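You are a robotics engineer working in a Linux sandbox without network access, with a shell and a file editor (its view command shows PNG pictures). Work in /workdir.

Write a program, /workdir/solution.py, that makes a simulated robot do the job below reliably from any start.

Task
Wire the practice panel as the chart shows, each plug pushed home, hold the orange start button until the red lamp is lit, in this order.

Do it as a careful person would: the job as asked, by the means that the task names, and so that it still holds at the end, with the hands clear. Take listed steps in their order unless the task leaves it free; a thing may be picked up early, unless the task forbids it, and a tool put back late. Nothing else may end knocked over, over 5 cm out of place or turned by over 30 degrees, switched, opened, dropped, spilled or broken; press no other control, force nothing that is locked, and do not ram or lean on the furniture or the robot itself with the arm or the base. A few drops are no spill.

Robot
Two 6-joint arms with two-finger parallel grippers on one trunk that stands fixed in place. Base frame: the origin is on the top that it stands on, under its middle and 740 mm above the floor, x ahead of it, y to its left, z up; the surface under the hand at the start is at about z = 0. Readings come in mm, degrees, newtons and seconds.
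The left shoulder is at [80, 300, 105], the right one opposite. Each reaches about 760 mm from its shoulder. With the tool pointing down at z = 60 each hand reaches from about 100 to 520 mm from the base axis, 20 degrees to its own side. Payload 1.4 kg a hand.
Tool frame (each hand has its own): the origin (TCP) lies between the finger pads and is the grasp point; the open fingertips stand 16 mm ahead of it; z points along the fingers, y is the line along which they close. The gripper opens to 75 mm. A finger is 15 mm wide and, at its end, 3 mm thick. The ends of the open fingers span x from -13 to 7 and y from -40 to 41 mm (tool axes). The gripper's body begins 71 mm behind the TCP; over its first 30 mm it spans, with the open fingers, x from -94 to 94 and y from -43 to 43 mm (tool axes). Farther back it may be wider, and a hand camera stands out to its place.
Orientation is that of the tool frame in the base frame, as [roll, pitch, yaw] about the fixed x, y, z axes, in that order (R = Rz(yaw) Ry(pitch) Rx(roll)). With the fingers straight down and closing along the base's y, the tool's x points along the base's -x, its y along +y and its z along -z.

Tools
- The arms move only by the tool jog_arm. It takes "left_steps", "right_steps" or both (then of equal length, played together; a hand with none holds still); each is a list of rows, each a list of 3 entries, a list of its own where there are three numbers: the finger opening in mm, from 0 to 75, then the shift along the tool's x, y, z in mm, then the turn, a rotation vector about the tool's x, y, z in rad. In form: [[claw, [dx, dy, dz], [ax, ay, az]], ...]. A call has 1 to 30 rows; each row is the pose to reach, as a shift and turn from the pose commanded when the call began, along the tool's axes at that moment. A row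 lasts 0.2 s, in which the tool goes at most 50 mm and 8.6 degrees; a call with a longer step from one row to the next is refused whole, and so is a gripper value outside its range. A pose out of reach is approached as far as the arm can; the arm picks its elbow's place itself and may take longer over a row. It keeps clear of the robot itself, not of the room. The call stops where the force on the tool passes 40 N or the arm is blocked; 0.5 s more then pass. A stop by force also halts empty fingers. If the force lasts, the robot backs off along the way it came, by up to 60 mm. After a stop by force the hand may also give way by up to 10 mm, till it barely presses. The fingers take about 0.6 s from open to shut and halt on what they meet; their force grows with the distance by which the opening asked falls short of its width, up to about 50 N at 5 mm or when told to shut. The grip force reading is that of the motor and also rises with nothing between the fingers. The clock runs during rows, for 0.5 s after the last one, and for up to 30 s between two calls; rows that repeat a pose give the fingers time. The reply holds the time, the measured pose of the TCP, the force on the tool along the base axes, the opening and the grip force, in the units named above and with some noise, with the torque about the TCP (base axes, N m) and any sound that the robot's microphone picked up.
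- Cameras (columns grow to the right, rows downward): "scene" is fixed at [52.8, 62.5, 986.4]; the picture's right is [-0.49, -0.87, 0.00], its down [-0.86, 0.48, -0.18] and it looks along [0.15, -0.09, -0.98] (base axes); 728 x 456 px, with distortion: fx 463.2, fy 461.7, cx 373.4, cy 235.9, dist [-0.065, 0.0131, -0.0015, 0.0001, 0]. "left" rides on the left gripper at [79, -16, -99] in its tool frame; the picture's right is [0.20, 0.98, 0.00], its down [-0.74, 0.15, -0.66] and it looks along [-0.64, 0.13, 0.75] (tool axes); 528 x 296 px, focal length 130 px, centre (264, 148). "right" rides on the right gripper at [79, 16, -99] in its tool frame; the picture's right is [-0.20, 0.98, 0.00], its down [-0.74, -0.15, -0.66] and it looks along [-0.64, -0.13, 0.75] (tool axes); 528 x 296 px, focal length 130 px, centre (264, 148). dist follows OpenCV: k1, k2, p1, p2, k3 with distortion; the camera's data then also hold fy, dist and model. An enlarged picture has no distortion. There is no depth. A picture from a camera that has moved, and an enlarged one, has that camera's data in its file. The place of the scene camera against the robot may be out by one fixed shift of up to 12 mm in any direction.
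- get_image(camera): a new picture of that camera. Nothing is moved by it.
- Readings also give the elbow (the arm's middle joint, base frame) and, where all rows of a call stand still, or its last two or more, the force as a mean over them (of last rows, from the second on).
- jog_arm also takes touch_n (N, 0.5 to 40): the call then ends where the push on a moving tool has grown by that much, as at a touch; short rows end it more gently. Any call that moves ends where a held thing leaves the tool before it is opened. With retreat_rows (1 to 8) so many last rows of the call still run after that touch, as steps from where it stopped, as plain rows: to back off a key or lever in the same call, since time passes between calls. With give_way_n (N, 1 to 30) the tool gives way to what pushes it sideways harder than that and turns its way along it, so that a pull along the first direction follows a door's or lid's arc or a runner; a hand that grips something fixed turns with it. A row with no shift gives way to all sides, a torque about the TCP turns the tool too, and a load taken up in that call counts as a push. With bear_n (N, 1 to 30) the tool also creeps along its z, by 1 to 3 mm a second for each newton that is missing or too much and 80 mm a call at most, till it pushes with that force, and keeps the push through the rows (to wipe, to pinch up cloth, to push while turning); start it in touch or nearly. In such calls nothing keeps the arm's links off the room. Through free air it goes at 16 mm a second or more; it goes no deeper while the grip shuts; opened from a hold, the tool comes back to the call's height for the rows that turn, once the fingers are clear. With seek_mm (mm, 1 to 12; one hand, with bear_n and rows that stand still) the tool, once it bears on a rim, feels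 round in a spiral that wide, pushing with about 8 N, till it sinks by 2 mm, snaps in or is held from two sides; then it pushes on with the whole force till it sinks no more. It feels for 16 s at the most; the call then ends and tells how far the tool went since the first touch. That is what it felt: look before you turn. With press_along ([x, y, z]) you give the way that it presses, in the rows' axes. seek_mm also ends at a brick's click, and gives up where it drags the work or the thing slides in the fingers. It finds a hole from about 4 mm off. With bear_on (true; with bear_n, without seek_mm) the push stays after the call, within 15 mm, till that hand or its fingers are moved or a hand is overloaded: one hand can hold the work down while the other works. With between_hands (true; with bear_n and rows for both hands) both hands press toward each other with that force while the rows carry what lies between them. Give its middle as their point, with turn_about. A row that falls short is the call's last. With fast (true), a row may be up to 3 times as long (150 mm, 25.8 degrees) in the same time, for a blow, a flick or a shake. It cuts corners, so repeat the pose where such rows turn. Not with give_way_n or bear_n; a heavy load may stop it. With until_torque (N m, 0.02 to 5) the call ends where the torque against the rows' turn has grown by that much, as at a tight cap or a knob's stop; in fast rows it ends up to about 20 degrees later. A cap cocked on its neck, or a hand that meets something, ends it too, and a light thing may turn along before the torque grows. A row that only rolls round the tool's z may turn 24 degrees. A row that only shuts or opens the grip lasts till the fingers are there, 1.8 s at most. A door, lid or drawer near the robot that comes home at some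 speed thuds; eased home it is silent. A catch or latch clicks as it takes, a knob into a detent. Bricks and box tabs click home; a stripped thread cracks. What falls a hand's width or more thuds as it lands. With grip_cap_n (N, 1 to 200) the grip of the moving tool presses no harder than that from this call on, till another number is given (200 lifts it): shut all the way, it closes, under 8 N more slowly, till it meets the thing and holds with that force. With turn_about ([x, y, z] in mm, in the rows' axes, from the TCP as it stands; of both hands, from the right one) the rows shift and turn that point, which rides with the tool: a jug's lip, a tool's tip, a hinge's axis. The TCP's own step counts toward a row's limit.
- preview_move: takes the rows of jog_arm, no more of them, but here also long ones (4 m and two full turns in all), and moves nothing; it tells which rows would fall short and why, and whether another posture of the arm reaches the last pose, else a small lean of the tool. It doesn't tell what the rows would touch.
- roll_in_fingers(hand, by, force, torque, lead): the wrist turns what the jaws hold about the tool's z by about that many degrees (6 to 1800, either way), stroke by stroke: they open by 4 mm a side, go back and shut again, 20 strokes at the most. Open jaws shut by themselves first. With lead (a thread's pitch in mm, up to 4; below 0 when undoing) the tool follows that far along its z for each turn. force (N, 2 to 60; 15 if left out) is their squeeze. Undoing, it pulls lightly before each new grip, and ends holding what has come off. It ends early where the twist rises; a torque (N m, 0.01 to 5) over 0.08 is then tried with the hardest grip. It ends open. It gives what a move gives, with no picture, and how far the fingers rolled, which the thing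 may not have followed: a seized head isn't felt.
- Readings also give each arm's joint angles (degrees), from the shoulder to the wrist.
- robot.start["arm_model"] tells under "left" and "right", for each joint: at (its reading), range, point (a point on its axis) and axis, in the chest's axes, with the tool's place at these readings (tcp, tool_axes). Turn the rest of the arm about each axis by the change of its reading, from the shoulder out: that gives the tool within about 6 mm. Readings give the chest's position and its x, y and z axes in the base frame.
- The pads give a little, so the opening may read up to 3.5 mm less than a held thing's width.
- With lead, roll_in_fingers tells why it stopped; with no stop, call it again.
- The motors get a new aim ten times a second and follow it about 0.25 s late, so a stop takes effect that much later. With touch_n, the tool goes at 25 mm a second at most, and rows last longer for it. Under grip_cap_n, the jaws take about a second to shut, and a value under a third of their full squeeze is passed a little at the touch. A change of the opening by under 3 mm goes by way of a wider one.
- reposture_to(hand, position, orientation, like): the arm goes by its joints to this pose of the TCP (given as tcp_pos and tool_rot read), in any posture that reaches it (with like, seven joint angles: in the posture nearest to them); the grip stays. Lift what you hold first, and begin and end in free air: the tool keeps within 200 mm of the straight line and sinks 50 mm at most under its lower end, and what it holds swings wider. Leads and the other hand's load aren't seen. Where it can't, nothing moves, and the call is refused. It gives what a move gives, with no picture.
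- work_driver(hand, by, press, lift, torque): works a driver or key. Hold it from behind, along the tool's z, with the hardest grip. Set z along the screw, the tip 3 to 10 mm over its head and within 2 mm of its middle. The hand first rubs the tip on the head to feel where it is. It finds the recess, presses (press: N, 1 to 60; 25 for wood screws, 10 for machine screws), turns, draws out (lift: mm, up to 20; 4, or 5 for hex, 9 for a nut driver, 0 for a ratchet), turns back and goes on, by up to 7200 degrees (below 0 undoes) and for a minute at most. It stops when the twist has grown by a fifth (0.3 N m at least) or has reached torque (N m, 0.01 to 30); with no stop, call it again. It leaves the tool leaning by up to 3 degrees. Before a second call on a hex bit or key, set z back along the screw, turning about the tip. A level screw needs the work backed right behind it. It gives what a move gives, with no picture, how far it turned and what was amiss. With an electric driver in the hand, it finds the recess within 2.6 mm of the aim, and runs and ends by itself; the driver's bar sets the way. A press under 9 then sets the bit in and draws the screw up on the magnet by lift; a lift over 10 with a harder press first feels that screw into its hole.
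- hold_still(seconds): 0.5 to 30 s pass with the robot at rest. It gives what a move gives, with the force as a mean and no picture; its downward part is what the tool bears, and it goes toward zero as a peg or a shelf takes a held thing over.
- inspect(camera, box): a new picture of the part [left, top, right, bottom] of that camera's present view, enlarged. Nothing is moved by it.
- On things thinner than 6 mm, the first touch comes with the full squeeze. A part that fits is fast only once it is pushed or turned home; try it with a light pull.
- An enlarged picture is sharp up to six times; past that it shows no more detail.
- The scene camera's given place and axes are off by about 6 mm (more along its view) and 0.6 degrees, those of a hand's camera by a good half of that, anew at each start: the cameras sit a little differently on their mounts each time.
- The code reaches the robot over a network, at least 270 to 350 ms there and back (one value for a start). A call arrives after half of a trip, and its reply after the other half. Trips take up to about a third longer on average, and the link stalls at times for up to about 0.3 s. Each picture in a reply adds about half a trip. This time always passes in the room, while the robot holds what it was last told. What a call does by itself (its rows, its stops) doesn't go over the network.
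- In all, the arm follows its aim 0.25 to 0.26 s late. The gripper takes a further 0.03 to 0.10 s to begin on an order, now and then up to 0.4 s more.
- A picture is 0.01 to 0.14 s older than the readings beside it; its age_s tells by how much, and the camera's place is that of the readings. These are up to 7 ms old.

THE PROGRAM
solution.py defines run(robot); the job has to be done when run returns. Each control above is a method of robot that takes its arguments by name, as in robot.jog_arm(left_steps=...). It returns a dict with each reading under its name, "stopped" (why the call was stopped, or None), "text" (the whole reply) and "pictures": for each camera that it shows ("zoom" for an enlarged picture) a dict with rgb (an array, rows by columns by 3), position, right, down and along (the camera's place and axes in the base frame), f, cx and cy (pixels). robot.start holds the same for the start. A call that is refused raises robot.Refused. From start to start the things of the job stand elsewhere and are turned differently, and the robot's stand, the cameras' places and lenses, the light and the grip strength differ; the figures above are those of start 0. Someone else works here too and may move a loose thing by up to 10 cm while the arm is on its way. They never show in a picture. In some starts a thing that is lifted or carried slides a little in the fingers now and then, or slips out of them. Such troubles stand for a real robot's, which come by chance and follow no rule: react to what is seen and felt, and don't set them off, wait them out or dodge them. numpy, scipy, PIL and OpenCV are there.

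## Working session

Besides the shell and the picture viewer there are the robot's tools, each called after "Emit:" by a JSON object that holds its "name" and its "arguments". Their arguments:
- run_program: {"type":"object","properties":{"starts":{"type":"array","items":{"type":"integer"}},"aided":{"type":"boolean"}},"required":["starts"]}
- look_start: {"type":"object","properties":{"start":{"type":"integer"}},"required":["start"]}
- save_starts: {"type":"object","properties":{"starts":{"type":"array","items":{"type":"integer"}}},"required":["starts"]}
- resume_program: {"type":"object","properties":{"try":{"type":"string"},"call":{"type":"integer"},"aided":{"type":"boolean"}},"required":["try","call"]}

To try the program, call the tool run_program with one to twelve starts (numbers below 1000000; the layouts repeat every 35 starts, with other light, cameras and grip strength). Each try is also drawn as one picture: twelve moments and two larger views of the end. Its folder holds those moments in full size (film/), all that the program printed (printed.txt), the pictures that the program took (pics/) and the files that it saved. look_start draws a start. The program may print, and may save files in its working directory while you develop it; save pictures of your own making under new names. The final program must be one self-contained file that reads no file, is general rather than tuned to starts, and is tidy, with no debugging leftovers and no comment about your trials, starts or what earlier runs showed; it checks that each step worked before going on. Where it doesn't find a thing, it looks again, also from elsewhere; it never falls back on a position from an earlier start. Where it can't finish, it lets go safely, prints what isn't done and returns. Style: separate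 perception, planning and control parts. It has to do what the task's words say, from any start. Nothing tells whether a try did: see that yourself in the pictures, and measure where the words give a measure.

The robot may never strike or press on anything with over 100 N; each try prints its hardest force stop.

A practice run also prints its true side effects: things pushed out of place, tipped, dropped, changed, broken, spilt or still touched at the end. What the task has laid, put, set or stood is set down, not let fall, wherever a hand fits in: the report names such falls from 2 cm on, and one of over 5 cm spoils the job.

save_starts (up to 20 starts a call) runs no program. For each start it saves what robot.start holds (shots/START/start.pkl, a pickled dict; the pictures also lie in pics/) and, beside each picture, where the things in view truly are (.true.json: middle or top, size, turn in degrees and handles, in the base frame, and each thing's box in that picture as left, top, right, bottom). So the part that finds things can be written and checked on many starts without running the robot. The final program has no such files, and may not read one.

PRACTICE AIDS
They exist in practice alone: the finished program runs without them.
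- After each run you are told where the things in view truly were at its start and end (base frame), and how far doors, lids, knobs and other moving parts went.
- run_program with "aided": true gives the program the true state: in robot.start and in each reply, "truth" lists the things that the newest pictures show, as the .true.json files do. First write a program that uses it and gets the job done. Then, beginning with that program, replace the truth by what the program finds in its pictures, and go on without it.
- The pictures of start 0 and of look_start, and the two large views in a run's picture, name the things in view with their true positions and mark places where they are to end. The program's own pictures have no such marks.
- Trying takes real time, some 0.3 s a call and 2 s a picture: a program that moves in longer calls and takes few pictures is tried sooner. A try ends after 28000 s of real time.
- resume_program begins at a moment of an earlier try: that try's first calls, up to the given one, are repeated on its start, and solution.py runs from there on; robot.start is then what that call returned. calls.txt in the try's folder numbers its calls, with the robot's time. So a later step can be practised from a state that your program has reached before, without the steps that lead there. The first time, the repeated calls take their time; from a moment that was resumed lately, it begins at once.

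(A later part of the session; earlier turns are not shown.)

```bash
cd /workdir && cat parts/g_control.py parts/c_pictures.py; cat dev/t34.py
```

```text
# ======================================================================================================
# Control
# ======================================================================================================

MET, SHORT = 'met something', 'fell short'


class Setback(Exception):
    """A step did not work."""


class Blockage(Setback):
    """A step is not worth trying again before other things have been moved."""


class Rig:
    """Passes calls on to the robot, and keeps its latest readings and the sounds it has heard."""

    def __init__(self, robot):
        self.robot, self.start, self.readings, self.sounds = robot, robot.start, dict(robot.start), []

    def call(self, control, **arguments):
        try:
            reply = getattr(self.robot, control)(**arguments)
        except self.robot.Refused as refusal:
            raise Setback(f'{control} was refused: {refusal}')
        self.readings.update(reply)
        self.sounds += [line for line in reply['text'].splitlines() if line.startswith('heard')]
        return reply

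    def heard(self, sound, since):
        return any(sound in line for line in self.sounds[since:])

    def picture(self, camera, whole=None, points=None):
        """A new picture, enlarged to the given points as far as the whole view has them."""
        if points is None:
            return self.call('get_image', camera=camera)['pictures'][camera]
        pixels = np.clip(whole.project(points), 0, whole.size)
        size = whole.size * np.clip((np.ptp(pixels, axis=0) / whole.size).max(), 1 / 6, 0.98)
        corner = np.clip((pixels.min(0) + pixels.max(0) - size) / 2, 0, whole.size - size)
        box = [int(round(value)) for value in (*corner, *(corner + size))]
        return self.call('inspect', camera=camera, box=box)['pictures']['zoom']


def interpolate(places, known, rows):
    return np.stack([np.interp(places, known, column) for column in rows.T], 1)


def eased(effort):
    """Rising shares of a move, a row each, that start and end gently and do at most one unit of effort."""
    for count in range(2, 999):
        speeds = np.minimum(1, np.minimum(np.arange(1, count + 1) / 2.5, np.arange(count, 0, -1) ** 1.5 / 6))
        if speeds.sum() >= effort:
            return np.cumsum(speeds) / speeds.sum()


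class Arm:
    """One arm. It moves in joint space, with the motors' aim ahead of the joints by their friction (in degrees)."""

    FRICTION = np.array([0.2, 0.5, 0.42, 0.42, 0.35, 0.3])
    ROW_MM, ROW_DEGREES, ROWS = 36.0, 7.0, 30

    def __init__(self, rig, name, robot_pose):
        self.rig, self.name = rig, name
        self.first_picture = rig.start['pictures'][name]
        self.kinematics = Kinematics(rig.start['arm_model'][name], np.array(rig.start['chest position']))
        self.model = ArmModel(self.kinematics, robot_pose, inv(self.read_tool(rig.start)) @ camera_pose(self.first_picture))
        self.lead, self.opening = np.zeros(6), float(np.clip(self.gap, 0, 75))

    def read_tool(self, readings):
        angles, position = (readings[f'{self.name}_{key}'] for key in ('tool_rot', 'tcp_pos'))
        return pose(Rotation.from_euler('xyz', angles, degrees=True).as_matrix(), position)

    @property
    def q(self):
        return self.kinematics.solve(self.read_tool(self.rig.readings))[0]

    @property
    def unloaded(self):
        """The joint angles that the arm would go to if it pressed on nothing."""
        return self.q + self.lead - self.lead.clip(-self.FRICTION, self.FRICTION)

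    @property
    def tool(self):
        return self.model.tool(self.q)

    @property
    def camera(self):
        return self.tool @ self.model.seat

    @property
    def gap(self):
        return self.rig.readings[f'{self.name}_finger_gap']

    def look(self, points=None):
        picture = self.rig.picture(self.name, View(self.first_picture, self.camera, (0, 0)), points)
        return View(picture, self.camera, self.model.doubt)

    def look_at_hand(self, points):
        """A view of points of the tool's frame, posed in that frame."""
        return View(self.rig.picture(self.name, View(self.first_picture, self.model.seat, (0, 0)), points), self.model.seat, (0, 0))

    def steps(self, changes):
        return {f'{self.name}_steps': [[self.opening, change[:3, 3].tolist(), np.radians(rotvec(change[:3, :3])).tolist()]
                                       for change in changes]}

    def can_follow(self, waypoints):
        """Whether the robot itself expects to get through some joint angles."""
        corners = np.r_[[self.q], waypoints]
        done = np.r_[0, np.cumsum(length(np.diff(corners, axis=0)) + 10)]
        tools = self.kinematics.forward(interpolate(np.linspace(0, done[-1], self.ROWS), done, corners))
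        return 'fall short' not in self.rig.call('preview_move', **self.steps(inv(tools[0]) @ tools[1:]))['text']

    def set_fingers(self, opening, **options):
        self.opening = float(opening)
        self.rig.call('jog_arm', **self.steps([IDENTITY] * 3), **options)

    def move(self, waypoints, pace=1.0, pressing=False):
        """Go through joint angles. Gives what hindered the arm, if anything did."""
        corners = np.r_[[self.unloaded], np.clip(waypoints, *(self.kinematics.limits + [0.6, -0.6]).T)]
        path = np.concatenate([np.linspace(a, b, 2 + int(np.abs(b - a).max()))[1:] for a, b in zip(corners, corners[1:])])
        leads, turned_at = [self.lead.clip(-self.FRICTION, self.FRICTION)], corners[0]
        for q in path:
            going = np.abs(q - turned_at) > 0.04
            leads.append(np.where(going, np.sign(q - turned_at), leads[-1] / self.FRICTION).clip(-1, 1) * self.FRICTION)
            turned_at = np.where(going, q, turned_at)
        aims = np.r_[corners[:1], path] + leads
        tools = self.kinematics.forward(aims)
        changes = change_between(tools[:-1], tools[1:])
        efforts = np.maximum(length(changes[:, :3]) / self.ROW_DEGREES, length(changes[:, 3:]) / self.ROW_MM) / pace
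        done = np.r_[0, np.cumsum(efforts + 1e-9)]
        hindrance, aim = self.play(interpolate(np.r_[0, eased(done[-1]), 1] * done[-1], done, aims))
        self.lead = aim - self.q
        if not pressing:
            slid = (np.abs(self.q - corners[0]) > 0.12) & (np.abs(leads[-1]) >= self.FRICTION) & (hindrance is None)
            self.lead = np.where(slid, leads[-1], self.lead.clip(-self.FRICTION, self.FRICTION))
        return hindrance

    def play(self, aims):
        """Give the motors one aim after another. Gives what hindered that, and the aim that they are left with."""
        rows = self.kinematics.forward(aims)
        for first in range(1, len(rows), self.ROWS):
            reply = self.rig.call('jog_arm', **self.steps(inv(rows[first - 1]) @ rows[first:first + self.ROWS]))
            short = re.search(r'as far as the arm can: row (\d+)', reply['text'])
            if reply['stopped']:
                return MET, self.q
            if short:
                return SHORT, aims[first + int(short[1]) - 2:][:2].mean(0)
        return None, aims[-1]

    def glide(self, goal, pace=0.4, pressing=False):
        """Move the tool along a straight line. Gives what hindered it."""
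        start = self.model.tool(self.unloaded)
        change = change_between(start, goal)
        shares = np.linspace(0, 1, 2 + int(length(change) / 8))[1:]
        q, margin = self.model.solve(np.array([nudged(start, share * change) for share in shares]))
        if margin[-1] < -2.5:
            raise Setback(f'the {self.name} arm cannot reach its goal')
        return self.move(q, pace, pressing)

    def settle(self, goal, point, tolerance):
        """Glide until a point of the tool is where the goal pose has it."""
        for _ in range(3):
            hindrance = self.glide(goal)
            miss = length(apply(self.tool, point) - apply(goal, point))
            if hindrance == MET or miss < tolerance:
                break
        if hindrance == MET or hindrance and miss > tolerance + 2:
            raise Setback(f'the {self.name} hand {hindrance}')

    def bear(self, goal, point, force, pace=0.12):
        """Go to a pose close by, with the aim so far beyond it that a point of the tool presses down with a force."""
        return self.move([self.model.aim_to_press(self.model.solve(goal)[0], point, force)], pace, pressing=True)
# ======================================================================================================
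# Perception: pictures, spots, edges and the fingers
# ======================================================================================================

CIRCLE = heading(np.arange(16) * 22.5)[:, :2]


def camera_pose(picture):
    return pose(nearest_rotation([picture[key] for key in ('right', 'down', 'along')]), picture['position'])


class View:
    """A picture as a pinhole camera. Its pose (axes: right, down, along) is in doubt by (degrees, mm).

    located tells whether the pose has been corrected by the panel in the picture."""

    def __init__(self, picture, camera, doubt):
        self.rgb = np.ascontiguousarray(picture['rgb'], np.uint8)
        self.f = float(picture['f'])
        self.centre = np.array([picture['cx'], picture['cy']], float) - 0.5
        self.size = np.array(self.rgb.shape[1::-1])
        self.pose, self.doubt, self.located = camera, np.repeat(doubt, 3), False
        if 'dist' in picture:
            bent, straight = (np.array([[self.f, 0, self.centre[0]], [0, fy, self.centre[1]], [0, 0, 1]])
                              for fy in (picture['fy'], self.f))
            self.rgb = cv2.undistort(self.rgb, bent, np.array(picture['dist']), None, straight)

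    @property
    def eye(self):
        return self.pose[:3, 3]

    def project(self, points, camera=None):
        camera = self.pose if camera is None else camera
        p = (np.asarray(points, float) - camera[:3, 3]) @ camera[:3, :3]
        return self.f * p[..., :2] / np.maximum(p[..., 2:], 1e-3) + self.centre

    def rays(self, pixels):
        xy = (np.asarray(pixels, float) - self.centre) / self.f
        return unit(np.concatenate([xy, np.ones_like(xy[..., :1])], -1)) @ self.pose[:3, :3].T

    def on_level(self, pixels, z):
        rays = self.rays(pixels)
        return self.eye + rays * ((z - self.eye[2]) / np.minimum(rays[..., 2], -1e-3))[..., None]

    def scale_at(self, point):
        """Pixels to the millimetre."""
        return self.f / max((point - self.eye) @ self.pose[:3, 2], 20)

    def shows(self, pixels, border=1):
        return ((pixels >= border) & (pixels <= self.size - 1 - border)).all(-1)

    def sample(self, pixels, image=None):
        image = self.rgb if image is None else image
        flat = np.clip(np.asarray(pixels, np.float32).reshape(-1, 2), -9, 9999)
        grid = np.resize(flat, (len(flat) // 1024 + 1, 1024, 2))
        values = cv2.remap(image, grid, None, cv2.INTER_LINEAR, borderMode=cv2.BORDER_REPLICATE)
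        return values.reshape(-1, *image.shape[2:])[:len(flat)].reshape(np.shape(pixels)[:-1] + image.shape[2:])

    def mask(self, points):
        """The pixels that the convex hull of the points covers."""
        covered = np.zeros(self.rgb.shape[:2], np.uint8)
        pairs = (points[:, None] + np.linspace(0, 1, 9)[:, None, None, None] * (points - points[:, None])).reshape(-1, 3)
        pairs = pairs[(pairs - self.eye) @ self.pose[:3, 2] > 10]
        if len(pairs):
            cv2.fillConvexPoly(covered, cv2.convexHull(np.clip(self.project(pairs), -2e4, 2e4).astype(np.int32)), 1)
        return covered > 0


def colour_name(rgb, white):
    r, g, b = np.asarray(rgb, float) / np.maximum(white, 1)
    top, low = max(r, g, b), min(r, g, b)
    if top - low < 0.14 or top - low < 0.3 * top:
        return 'dark' if top < 0.75 else 'white'
    hue = np.degrees(np.arctan2(np.sqrt(3) * (g - b), 2 * r - g - b)) % 360
    names = [(13, 'red'), (37, 'orange'), (75, 'yellow'), (175, 'green'), (207, 'cyan'), (290, 'blue'), (361, 'red')]
    return next(name for limit, name in names if hue < limit)


@dataclass
class Spots:
    pixels: np.ndarray
    radii: np.ndarray
    colours: np.ndarray


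def find_spots(view):
    """Compact dark or coloured spots on a white ground."""
    grey = view.rgb.min(2)
    found = []
    for level in range(36, 215, 16):
        for contour in cv2.findContours((grey < level).astype(np.uint8), cv2.RETR_LIST, cv2.CHAIN_APPROX_NONE)[0]:
            if not 6 <= len(contour) <= 900 or cv2.contourArea(contour, True) > 0:
                continue
            x, y, w, h = cv2.boundingRect(contour)
            if x == 0 or y == 0 or x + w >= view.size[0] or y + h >= view.size[1] or min(w, h) < 2:
                continue
            m = cv2.moments(cv2.drawContours(np.zeros((h, w), np.uint8), [contour - [x, y]], 0, 1, -1), True)
            spread = np.array([[m['mu20'], m['mu11']], [m['mu11'], m['mu02']]]) / m['m00'] + np.eye(2) / 12
            values, axes = np.linalg.eigh(spread)
            radii = 2 * np.sqrt(values)
            if m['m00'] < 0.9 * np.pi * radii.prod() or radii[1] > 6 * radii[0]:
                continue
            middle = np.array([x + m['m10'] / m['m00'], y + m['m01'] / m['m00']])
            outside = view.sample(middle + (CIRCLE * (1.3 * radii + 1.5)) @ axes.T).astype(float)
            inside = np.median(view.sample(middle + (CIRCLE * 0.62 * radii) @ axes.T), 0)
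            white = np.median(outside[np.argsort(outside.min(1))[len(CIRCLE) // 3:]], 0)
            if white.min() >= 0.78 * white.max() and inside.min() <= 0.72 * white.min():
                off_level = abs(level - (inside.min() + white.min()) / 2)
                found.append((off_level, middle, np.sqrt(radii.prod()), colour_name(inside, white)))
    spots = [(np.full(2, -999.0), 1.0, 'none')]
    for _, middle, radius, name in sorted(found, key=lambda spot: spot[0]):
        if all(np.hypot(*(middle - other)) > 0.7 * min(radius, r) + 0.5 or max(radius, r) > 1.8 * min(radius, r)
               for other, r, _ in spots):
            spots.append((middle, radius, name))
    return Spots(*map(np.array, zip(*spots)))


def profiles(view, image, pixels, normals, steps):
    along = np.stack([-normals[:, 1], normals[:, 0]], 1)
    lines = pixels[:, None] + steps[:, None] * normals[:, None]
    return sum(view.sample(lines + k * along[:, None], image) for k in (-0.7, 0, 0.7)) / 3


def steepest(rise, offsets):
    """The offset of each row's peak, near ones preferred, and its height (0 where there is none)."""
    best = (rise[:, 1:-1] * (1 - 0.4 * (offsets[1:-1] / offsets[-1]) ** 2)).argmax(1) + 1
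    before, peak, after = (rise[np.arange(len(best)), best + k] for k in (-1, 0, 1))
    fraction = np.clip(0.5 * (after - before) / np.maximum(2 * peak - before - after, 1e-6), -1, 1)
    return offsets[best] + 0.5 * fraction, peak * ((peak >= before) & (peak >= after))


def find_edges(view, image, pixels, normals, reach):
    """Where the image rises most steeply along each normal within reach pixels, and by how much."""
    steps = np.arange(-reach - 1.5, reach + 1.75, 0.5)
    profile = profiles(view, image, pixels, normals, steps)
    offsets, heights = steepest(profile[:, 4:] - profile[:, :-4], steps[2:-2])
    return pixels + offsets[:, None] * normals, heights * view.shows(pixels, 2)


def centre_edges(view, pixels, normals):
    """Edges moved to where the colour changes fastest, which does not favour the darker side."""
    steps = np.arange(-3, 3.25, 0.5)
    profile = profiles(view, view.rgb.astype(np.float32), pixels, normals, steps)
    mix = (profile * unit(profile[:, -1] - profile[:, 0])[:, None]).sum(-1)
    offsets, heights = steepest(mix[:, 4:] - mix[:, :-4], steps[2:-2])
    return pixels + (offsets * (heights > 0))[:, None] * normals


def find_fingertip(view, tip):
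    """The pixel of a dark fingertip that is near the given point; None where it does not stand out."""
    end, root, beside = view.project([tip, tip + [0, np.sign(tip[1]), -10], tip + [0, 1, 0]])
    along = unit(end - root)
    steps = np.arange(-16, 10, 0.1)[:, None, None] * along + np.arange(-12, 12, 0.1)[:, None] * [along[1], -along[0]]
    pixels = end + length(beside - end) * steps
    patch = view.sample(pixels).max(2)
    dark, light = np.percentile(patch[:30], 8), np.median(patch)
    count, labels = cv2.connectedComponents((patch < (dark + light) / 2).astype(np.uint8))
    finger = labels == 1 + np.bincount(labels[0], minlength=count + 1)[1:].argmax()
    widths = finger.sum(1) / 10
    last = np.flatnonzero(np.r_[9, widths[1:]] > 1.2)[-1]
    if light < 1.5 * dark + 10 or not 60 < last < len(widths) - 5 or not 2 < widths[last - 25] < 9:
        return None
    return pixels[last - 20:last][finger[last - 20:last]].mean(0)


def find_camera_seat(view, gap):
    """The camera's true pose from the open fingers, for a view posed in the tool's frame; or None."""
    tips = np.array([FINGER_MARK + [0, gap / 2, 0]] * 2) * [[1, 1, 1], [1, -1, 1]]
    pixels = [find_fingertip(view, tip) for tip in tips]
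    if any(pixel is None for pixel in pixels):
        return None
    result = least_squares(lambda shift: (view.project(tips, shifted(view.pose, shift)) - pixels).ravel(), np.zeros(3))
    return shifted(view.pose, result.x) if length(result.fun) < 0.8 * view.scale_at(tips[0]) else None
from u2 import *
from multiprocessing import Pool
from t33 import brief
def hidden(eye,pts):
    p=pts[:,None]+np.linspace(0.03,1,33)[:,None]**2*(eye-pts)[:,None]
    return box_distance(p,*FIXED_BOXES[0]).min(-1)<-0.5
def space(views,colour,room,around):
    witnesses=[Witness(v,colour,lambda pts,e=v.eye:~hidden(e,pts)) for v in views]
    middles=np.stack(grid(*(np.r_[-48:49:3.0]+value for value in around[:2]),np.r_[6:110:3.0]),1)
    for w in witnesses: middles=middles[w.view.sample(w.view.project(middles),w.lead)>0.45]
    middles=middles[room.solid_distance(middles)>3]
    fill=np.min([w.fill(middles) for w in witnesses],0)
    axes=dipped(*grid(np.r_[0:360:15.0],[-35.0,-15,0,15,35,55,70,85]))
    options=likely_plugs(witnesses,middles[np.argsort(-fill)[:min((fill>0.5).sum(),300)]],axes)
    options=distinct(views[0],options,6)
    starts=[o.pose for o in options]
    starts+=[p@pose(turn([0,1,0],np.float64(180)),[0,0,-33]) for p in starts[:2]]
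    fits=[fit_plug(witnesses,p,lambda plug:[]) for p in starts]
    return sorted([s for s in fits if room.distance(apply(s.pose,PLUG_ENDS)).min()>-2],key=lambda s:-s.worth)
def one(case):
    run,c,p,vs,room=case; m=apply(p,[0,0,-8.]); out=['%s %s %s'%(run,c,brief(p))]
    for a,b in list(combinations(vs,2))[:6]:
        t=time.process_time(); va,vb=mkview(a),mkview(b)
        r=space([va,vb],c,room,m+[9,-7,0])
        tx='   %d %d base %3.0f dip %2.0f %2.0f loc %d%d: '%(a['n'],b['n'],angle_between(va.eye-m,vb.eye-m),dip(m-va.eye),dip(m-vb.eye),va.doubt[0]<0.3,vb.doubt[0]<.3)
        for s in r[:2]:
            ang=angle_between(s.pose[:3,2],p[:3,2]); alt=angle_between(s.pose[:3,2]*[-1,-1,1],p[:3,2])
            tx+=' | w%.2f b%.2f p%.2f err %4.1f ang %3.0f/%3.0f'%(s.worth,s.body,s.pin,length(apply(s.pose,[0,0,-8.])-m),ang,alt)
        out.append(tx+' t%.1f'%(time.process_time()-t))
    return '\n'.join(out)
if __name__=='__main__':
    C=pickle.load(open('c33.pkl','rb')); seen=set(); D=[]
    for c in C:
        k=(c[0],tuple(np.round(np.array(brief(c[2])[:2])/8)))
        if k not in seen and not(c[0]=='026_start9' and c[3][0]['n']>700): seen.add(k); D.append(c)
    with Pool(2) as p:
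        for r in p.imap(one,D): print(r)
```

```bash
cd /workdir && cat dev/hooks.py dev/x1.py dev/u2.py dev/t30.py dev/t31.py; cat dev/lg.sh dev/ed.py
```

```text
# dev-only logging hooks
import pickle,time,sys
np.set_printoptions(precision=1,suppress=True,linewidth=200)
G={'n':0,'ws':[]}
class TimeUp(Exception): pass
def log(*a):
    rig=G.get('rig')
    with open('log.txt','a') as f: print('[%d %.0fs]'%(G['n'],rig.readings['time'] if rig else 0),*[('%.1f'%x if isinstance(x,(float,np.floating)) else x) for x in a],file=f)
def setup(job):
    G.update(job=job,rig=job.rig); t=job.rig.start.get('truth')
    if t:
        b=[x for x in t if x['name']=='orange start button']; l=[x for x in t if x['name']=='red run lamp']
        if b and l:
            R=turn(UP,np.float64(l[0]['yaw']+90)); G['W']=inv(pose(R,np.array(b[0]['centre'])*[1,1,0]-R@[48,-25,0]))
def true_poses(c):
    out=[]
    for t in G['rig'].readings.get('truth') or []:
        if t['name']==c+' plug' and 'W' in G:
            a=np.radians(90-t.get('tilt',90)); d=heading(t['yaw']-90.)*np.cos(a)-np.sin(a)*UP; out.append(G['W']@frame(d,UP if a<1.4 else [0,1,0],np.array(t['centre'])+8*d))
    return out
def brief(p): return np.r_[apply(p,[0,0,-8.]),bearing(p[:3,2]),np.degrees(np.arcsin(-p[2,2]))].round().astype(int).tolist()
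def true_plugs(c): return [brief(p) for p in true_poses(c)]
def record(kind,view,w,colour=None):
    room=G['job'].room
    d=dict(kind=kind,n=G['n'],f=view.f,centre=view.centre,pose=view.pose.copy(),doubt=view.doubt,seated=dict(room.seated),chart=room.chart,true={c:true_poses(c) for c in LEAD_COLOURS},colour=colour)
    if w is not None: d.update(arm=w.arm.name,q=w.arm.q,seat=w.arm.model.seat,held=w.held,tool=w.arm.tool,colour=w.colour,gap=w.arm.gap)
    d['rgb']=cv2.imencode('.jpg',view.rgb,[cv2.IMWRITE_JPEG_QUALITY,97,cv2.IMWRITE_JPEG_SAMPLING_FACTOR,cv2.IMWRITE_JPEG_SAMPLING_FACTOR_444])[1]
    with open('views.pkl','ab') as f: pickle.dump(d,f)
def snapshot():
    job=G['job']; d={k:v for k,v in job.__dict__.items() if k not in('rig','workers','failed_steps')}
    d['workers']=[({k:v for k,v in w.__dict__.items() if k not in('room','arm','planner','partner')},dict(w.arm.model.__dict__,kinematics=None),w.arm.lead,w.arm.opening) for w in job.workers]
    d['room']=dict(job.room.__dict__); d['scene']=job.scene.pose; d['W']=G.get('W')
    with open('states.pkl','ab') as f: pickle.dump((G['n'],d),f)
_call=Rig.call
def call(self,control,**a):
    if self.readings['time']>G.get('cap',1e9): raise TimeUp()
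    G['rig']=self; r=_call(self,control,**a); G['n']+=1
    extra=[l.replace('the commanded pose','cp')[:90+60*(control=='preview_move')] for l in r['text'].split('\n') if not l.startswith(('left_','right_','time','chest','stops so far')) and 'joints allow' not in l and control not in('inspect','get_image','hold_still') and 'every row' not in l]
    if extra: log('  !',extra)
    return r
Rig.call=call
def worker_of(arm): return [w for w in G['job'].workers if w.arm is arm][0]
_look=Arm.look
def look(self,points=None):
    v=_look(self,points); f=sys._getframe(1); kind=f.f_code.co_name
    if kind!='sight': record(kind,v,worker_of(self))
    return v
Arm.look=look
_sight=Worker.sight
def sight(self,points):
    v=_sight(self,points); f=sys._getframe(1)
    while f.f_code.co_name.startswith('<'): f=f.f_back
    kind=f.f_code.co_name+('_side' if self.watching else '')
    record(kind,v,self)
    if not v.located: log('  no panel',kind)
    return v
Worker.sight=sight
_look2=Arm.look_at_hand
def look_at_hand(self,points):
    v=_look2(self,points); record(sys._getframe(1).f_code.co_name,v,worker_of(self)); return v
Arm.look_at_hand=look_at_hand
def wrap(cls,name,after=None,before=None):
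    f=getattr(cls,name)
    def g(self,*a,**k):
        if before: before(self,*a,**k)
        r=f(self,*a,**k)
        if after: after(self,r,*a)
        return r
    g.__name__=name; setattr(cls,name,g)
def held_text(h): return 'ang %.1f back %.1f sunk %.1f'%(grip_angle(h),*grip_place(h))
_learn=ArmModel.learn
def learn(self,q,camera):
    d=change_between(self.tool(q),camera@inv(self.seat)); _learn(self,q,camera)
    if np.abs(d[3:]).max()>4 and len(self.sightings)>3: log('  learn',d)
ArmModel.learn=learn
wrap(Job,'__init__',lambda s,r,*a:setup(s))
wrap(Job,'survey',lambda s,r:[log('CAL',w.arm.name,len(w.arm.model.sightings),w.arm.model.errors,np.array(w.seats).tolist() if len(w.seats)!=2 else w.seats[0]) for w in s.workers])
wrap(Job,'look_down',lambda s,r,*a:record('scene',r,None))
wrap(Job,'due_tasks',before=lambda s:snapshot())
wrap(Job,'choose_step',lambda s,r,c,plugs,o:log('STEP',c,[brief(p) for p in plugs],'true',true_plugs(c),'->',r and (r.worker.arm.name,r.plugger.arm.name,r.socket,brief(r.plug)[:2],'cost %.1f grasp %.1f open %.0f angle %.0f'%(r.cost,r.grasp.cost,r.grasp.opening,grip_angle(inv(r.grasp.tool)@r.plug)))))
wrap(Job,'search_by_hand',before=lambda s,c:log('HANDSEARCH',c))
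wrap(Job,'study_chart',before=lambda s:log('STUDY CHART'))
wrap(Job,'check_socket',before=lambda s,c:log('CHECK',c))
wrap(Worker,'look_over',lambda s,r,*a:log('LOOKED OVER',s.arm.name,'unseen',r))
wrap(Worker,'examine',lambda s,r,*a:log('  examined',a,r,true_plugs(s.colour)))
wrap(Worker,'watch',lambda s,r,*a:log('  watch',s.watching,'eye',s.arm.camera[:3,3]-top_of(a[0]),'side %.2f'%abs(unit(s.arm.camera[:3,3]-top_of(a[0]))@s.partner.arm.tool[:3,1]),'holder az %.0f'%bearing(s.partner.arm.camera[:3,3]-top_of(a[0]))))
wrap(Worker,'grip',lambda s,r,*a:log('  grip',held_text(s.held),'at',s.arm.tool[:3,3]))
wrap(Worker,'unplug',lambda s,r,*a:log('UNPLUGGED',a,true_plugs(s.colour)))
wrap(Worker,'tow',lambda s,r,*a:log('TOWED',s.arm.tool[:3,3],true_plugs(s.colour)))
wrap(Job,'free_plug',before=lambda s,c:log('FREE',c))
_fs=find_standing_plug
def find_standing_plug(*a):
    r=_fs(*a); log('  rise',r); return r
_fh=find_held_plug
def find_held_plug(views,*a):
    r=_fh(views,*a); G['nv']=len(views); return r
wrap(Worker,'lay_down',lambda s,r,*a:log('LAID',s.arm.tool[:3,3],true_plugs(s.colour)))
wrap(Worker,'sight_lying',lambda s,r,*a:log('  lying',r and brief(r[0]),'others',r and len(r[1]),'true',true_plugs(s.colour)) if r else log('NOT SEEN LYING',a[1]))
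def after_held(s,r,*a):
    G['held']='None' if r is None else held_text(r.pose)+' y%.1f b%.2f p%.2f v%d'%(r.pose[1,3],r.body,r.pin,G['nv'])
    if not a: log('  held',G['held'],'gap',s.arm.gap)
wrap(Worker,'sight_held',after_held)
def after_socket(s,r,*a):
    est=s.arm.tool@s.held; c=apply(est,[0,0,-8.]); t=min(true_poses(s.colour),key=lambda p:length(p[:3,3]-c),default=None); tx=''
    if t is not None:
        ray=unit(c-s.arm.camera[:3,3]); tx='| err %s truelean %.0f'%(c-apply(t,[0,0,-8.]),angle_between(t[:3,2],-UP))
    log('  socket off',r,'lean',angle_between(est[:3,2],-UP),G['held'],tx)
wrap(Worker,'sight_socket',after_socket)
wrap(Worker,'pivot',lambda s,r,*a:log('pivoted',s.arm.tool[:3,3],true_plugs(s.colour)))
wrap(Worker,'insert',lambda s,r,*a:log('INSERTED',a[0],r,true_plugs(s.colour)))
wrap(Worker,'plug_in',lambda s,r,*a:r or log('PLUG_IN FAILED'))
wrap(Worker,'push_home',lambda s,r,*a:log('  rise after push' if r else 'PUSH FAILED',(s.arm.tool@s.held)[2,3]-SOCKET_TOP,true_plugs(s.colour)))
_lit=lamp_is_lit
def lamp_is_lit(v):
    r=_lit(v); log('LAMP',r); return r
wrap(Worker,'drag',lambda s,r,*a:log('DRAGGED',r,true_plugs(s.colour)))
wrap(Worker,'sweep',lambda s,r,*a:log('SWEPT',true_plugs(s.colour)))
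wrap(Worker,'enter',lambda s,r,*a:r or log('ENTER FAILED'))
wrap(Worker,'take',lambda s,r,*a:log('  grip: lean %.0f open %.0f cost %.1f'%(np.degrees(np.arcsin(r.tool[2,1])),r.opening,r.cost)))
_move=Arm.move
def move(self,waypoints,pace=1.0,pressing=False,**o):
    r=_move(self,waypoints,pace,pressing,**o)
    if pressing: log('  press: lead',self.tool[:3,3]-self.model.tool(self.unloaded)[:3,3],'at',self.tool[:3,3],'F',np.array(self.rig.readings[self.name+'_contact_force']),'T',np.round(self.rig.readings[self.name+'_torque'],2).tolist())
    return r
Arm.move=move
_init=Setback.__init__
def sinit(self,*a): _init(self,*a); log('  (raise)',*a)
Setback.__init__=sinit
exec(open('/workdir/dev/hooks.py').read())
_run=run
def run(robot):
    t=time.process_time(); w=time.time(); G['cap']=1700
    try: _run(robot)
    except TimeUp: print('dev time cap'); log('TIME CAP')
    log('cpu',time.process_time()-t,'wall',time.time()-w)
import sys,time,json,pickle,glob,os
from lib import *
from util import load,truth,loadpic
np.set_printoptions(precision=1,suppress=True,linewidth=200)
def true_panel(s):
    t=truth(s%35)
    b=np.array([x for x in t if x['name']=='orange start button'][0]['centre']); l=[x for x in t if x['name']=='red run lamp'][0]
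    R=turn(UP,np.float64(l['yaw']+90)); return pose(R,b*[1,1,0]-R@[48,-25,0])
def true_plugs(s,c,things=None):
    W=inv(true_panel(s)); out=[]
    for t in (things or truth(s)):
        if t['name']==c+' plug':
            d=heading(t['yaw']-90.); out.append(W@frame(d,UP,np.array(t['centre'])+8*d))
    return out
def draw(view,plug,im,k=1,col=(255,0,255)):
    pts,nr,names=plug_outline(view,plug)
    for p in view.project(apply(plug,pts)): cv2.circle(im,tuple(np.round((p+0.5)*k-0.5).astype(int).tolist()),0 if k==1 else 1,col,-1)
def loadall(path):
    out=[]
    with open(path,'rb') as f:
        while True:
            try: out.append(pickle.load(f))
            except EOFError: return out
def rundir(p): return (glob.glob('/workdir/runs/'+p) or sorted(glob.glob('/workdir/runs/%s*'%p)))[-1]
def views(p): return loadall(rundir(p)+'/views.pkl')
def mkview(d):
    v=View(dict(rgb=cv2.imdecode(d['rgb'],1),f=d['f'],cx=d['centre'][0]+.5,cy=d['centre'][1]+.5),d['pose'].copy(),(1,1)); v.doubt=d['doubt'].copy(); return v
def sheet(ims,cols,labels=None,flip=True,W=None,name='v.png'):
    W=W or min(528,1500//cols); H=W*296//528; out=[]
    for i,im in enumerate(ims):
        if flip and im.shape[1]<600: im=im[::-1,::-1]
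        s=min(W/im.shape[1],H/im.shape[0]); im=cv2.resize(im,None,fx=s,fy=s,interpolation=cv2.INTER_AREA if s<1 else cv2.INTER_CUBIC)
        o=np.zeros((H,W,3),np.uint8); o[:min(H,im.shape[0]),:min(W,im.shape[1])]=im[:H,:W]
        if labels: cv2.putText(o,str(labels[i]),(3,14),0,0.45,(255,0,255),1)
        out.append(o)
    while len(out)%cols: out.append(out[0]*0)
    cv2.imwrite('/workdir/dev/'+name,np.vstack([np.hstack(out[i:i+cols]) for i in range(0,len(out),cols)])[:,:,::-1])
class Dummy:
    class Refused(Exception): pass
def set_q(arm,q):
    T=arm.kinematics.forward(np.asarray(q,float)); r=arm.rig.readings
    r[arm.name+'_tcp_pos']=T[:3,3]; r[arm.name+'_tool_rot']=Rotation.from_matrix(T[:3,:3]).as_euler('xyz',degrees=True)
def fill_job(job,d,start):
    job.rig.start=start
    job.__dict__.update({k:v for k,v in d.items() if k not in('workers','room','scene','W')})
    job.room=Room(**{k:v for k,v in d['room'].items()}); job.scene=View(start['pictures']['scene'],d['scene'],SCENE_DOUBT)
    left,right=(Arm(job.rig,n,IDENTITY) for n in SIDES)
    job.workers=[Worker(job.room,left,right),Worker(job.room,right,left)]
    for w,p,(wd,md,lead,op) in zip(job.workers,job.workers[::-1],d['workers']):
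        w.partner=p; w.__dict__.update(wd); w.arm.model.__dict__.update({k:v for k,v in md.items() if k!='kinematics'}); w.arm.lead,w.arm.opening=lead,op
def restore(run,n):
    """job as at the last snapshot before call n, arms at their last viewed q"""
    s=int(rundir(run).split('start')[1])%35
    robot=Dummy(); robot.start=pickle.load(open(f'/workdir/shots/{s}/start.pkl','rb'))
    n0,d=[x for x in loadall(rundir(run)+'/states.pkl') if x[0]<=n][-1]
    job=Job(robot); fill_job(job,d,robot.start)
    for w in job.workers: set_q(w.arm,w.arm.model.solve(w.planner.rests()[0].tool)[0])
    for v in views(run):
        if n0<v['n']<=n and 'arm' in v:
            w=job.workers[v['arm']=='right']; set_q(w.arm,v['q']); w.held=v['held']; w.colour=v['colour']
    return job
from u2 import *
from multiprocessing import Pool
def feats(w,plug):
    def un(al,ac,img):
        STENCILS['_']=stencil(al,ac); return w.under(plug[None],'_',img)[0].reshape(len(al),-1)
    body=np.median(un((-2,-5,-8),(-2,0,2),w.lead))
    pin=np.median(un((4,6,8,10,12),(-1,0,1),w.lead))
    shoulder=np.mean(un((1.5,3),(-3.2,3.2),w.lead))
    rgb=w.view.rgb.astype(np.float32); ch=rgb/(rgb.sum(2,keepdims=True)+30)
    def col(al,ac):
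        STENCILS['_']=stencil(al,ac); return w.under(plug[None],'_',ch)[0]
    b=np.median(col((-2,-5,-8),(-2,0,2)),0); d=np.median(length(col((4,6,8,10,12),(-1,0,1))-b))
    return body,pin,shoulder,d
def job(run):
    out=[]
    for d in views(run):
        if d['kind'] not in('sight_held','sight_socket') or d.get('held') is None: continue
        if d['kind']=='sight_socket' and d['n']%3: continue
        v=mkview(d); v.pose=d['seat']
        s=find_held_plug([v],d['colour'],d['held'])
        if s is None: continue
        w=Witness(v,d['colour'])
        px=v.project(apply(s.pose,[0,0,2.])); r=int(24*v.scale_at(s.pose[:3,3]))
        M=np.array([[48/r,0,48-px[0]*48/r],[0,48/r,48-px[1]*48/r]]); crop=cv2.warpAffine(v.rgb,M,(96,96))
        out.append(dict(run=run,n=d['n'],kind=d['kind'],colour=d['colour'],angle=grip_angle(s.pose),body=s.body,pin=s.pin,f=feats(w,s.pose),crop=crop))
    return out
if __name__=='__main__':
    runs=[os.path.basename(p) for p in sorted(glob.glob('/workdir/runs/03[13]_start*')+glob.glob('/workdir/runs/026_start*'))]
    with Pool(2) as p: R=sum(p.map(job,runs,1),[])
    pickle.dump(R,open('held30.pkl','wb')); print(len(R))
from u2 import *
R=pickle.load(open('held30.pkl','rb'))
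def flipped(r): return (r['run']=='033_start137' and 256<r['n']<526) or (r['run']=='033_start129' and 346<r['n']<607)
rows=[]
for c in LEAD_COLOURS:
    for fl in (0,1):
        S=[r for r in R if r['colour']==c and flipped(r)==fl]
        if not S: continue
        F=np.array([[*r['f'],r['f'][1]/max(r['f'][0],.2),r['pin']] for r in S])
        print(c,fl,len(S))
        for k,nm in enumerate(['body','pin','shoulder','d','ratio','pinshare']): print('   ',nm,np.round(np.percentile(F[:,k],[0,1,5,50,95,99,100]),2).tolist())
    S=sorted([r for r in R if r['colour']==c and not flipped(r)],key=lambda r:r['f'][3])[:14]
    ims=[]
    for r in S:
        im=r['crop'].copy(); cv2.putText(im,'%s %d'%(r['run'][1:3]+'_'+r['run'][9:],r['n']),(0,9),0,0.33,(255,255,255),1); cv2.putText(im,'%.2f %.2f %d'%(r['f'][3],r['f'][1],r['angle']),(0,92),0,0.33,(255,255,255),1); ims.append(im)
    rows.append(np.hstack(ims))
cv2.imwrite('v.png',np.vstack(rows)[:,:,::-1])
#!/bin/bash
# lg.sh RUN [from to] : compact log
f=/workdir/runs/$1/log.txt
if [ -z "$2" ]; then grep -v -E "press:|socket off|  lying|  grip|  held|no panel pivot|snap|pivoted|CAL|  rise|watch True" $f | sed 's/ true \[\[.*->/ ->/; s/ True \[\[.*//' | awk '{k=($3=="!")?"!":$0; if(k=="!"&&p=="!"){c++} else {if(c)print "     (+"c" more !)"; c=0; print}; p=k}' | cut -c1-170
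else awk -v a=$2 -v b=$3 '{n=substr($1,2)+0} n>=a&&n<=b' $f | awk '{k=($3=="!")?"!":$0; if(k=="!"&&p=="!"){c++} else {if(c)print "     (+"c" more !)"; c=0; print}; p=k}' | cut -c1-190; fi
class Ed:
    def __init__(s,p): s.path='/workdir/'+p; s.s=open(s.path).read()
    def sub(s,old,new):
        assert s.s.count(old)==1,(s.s.count(old),old); s.s=s.s.replace(old,new); s.save(); return s
    def between(s,a,b,new):
        assert s.s.count(a)==1,(s.s.count(a),a)
        i=s.s.index(a); j=s.s.index(b,i); s.s=s.s[:i]+new+s.s[j:]; s.save(); return s
    def save(s): open(s.path,'w').write(s.s)
```

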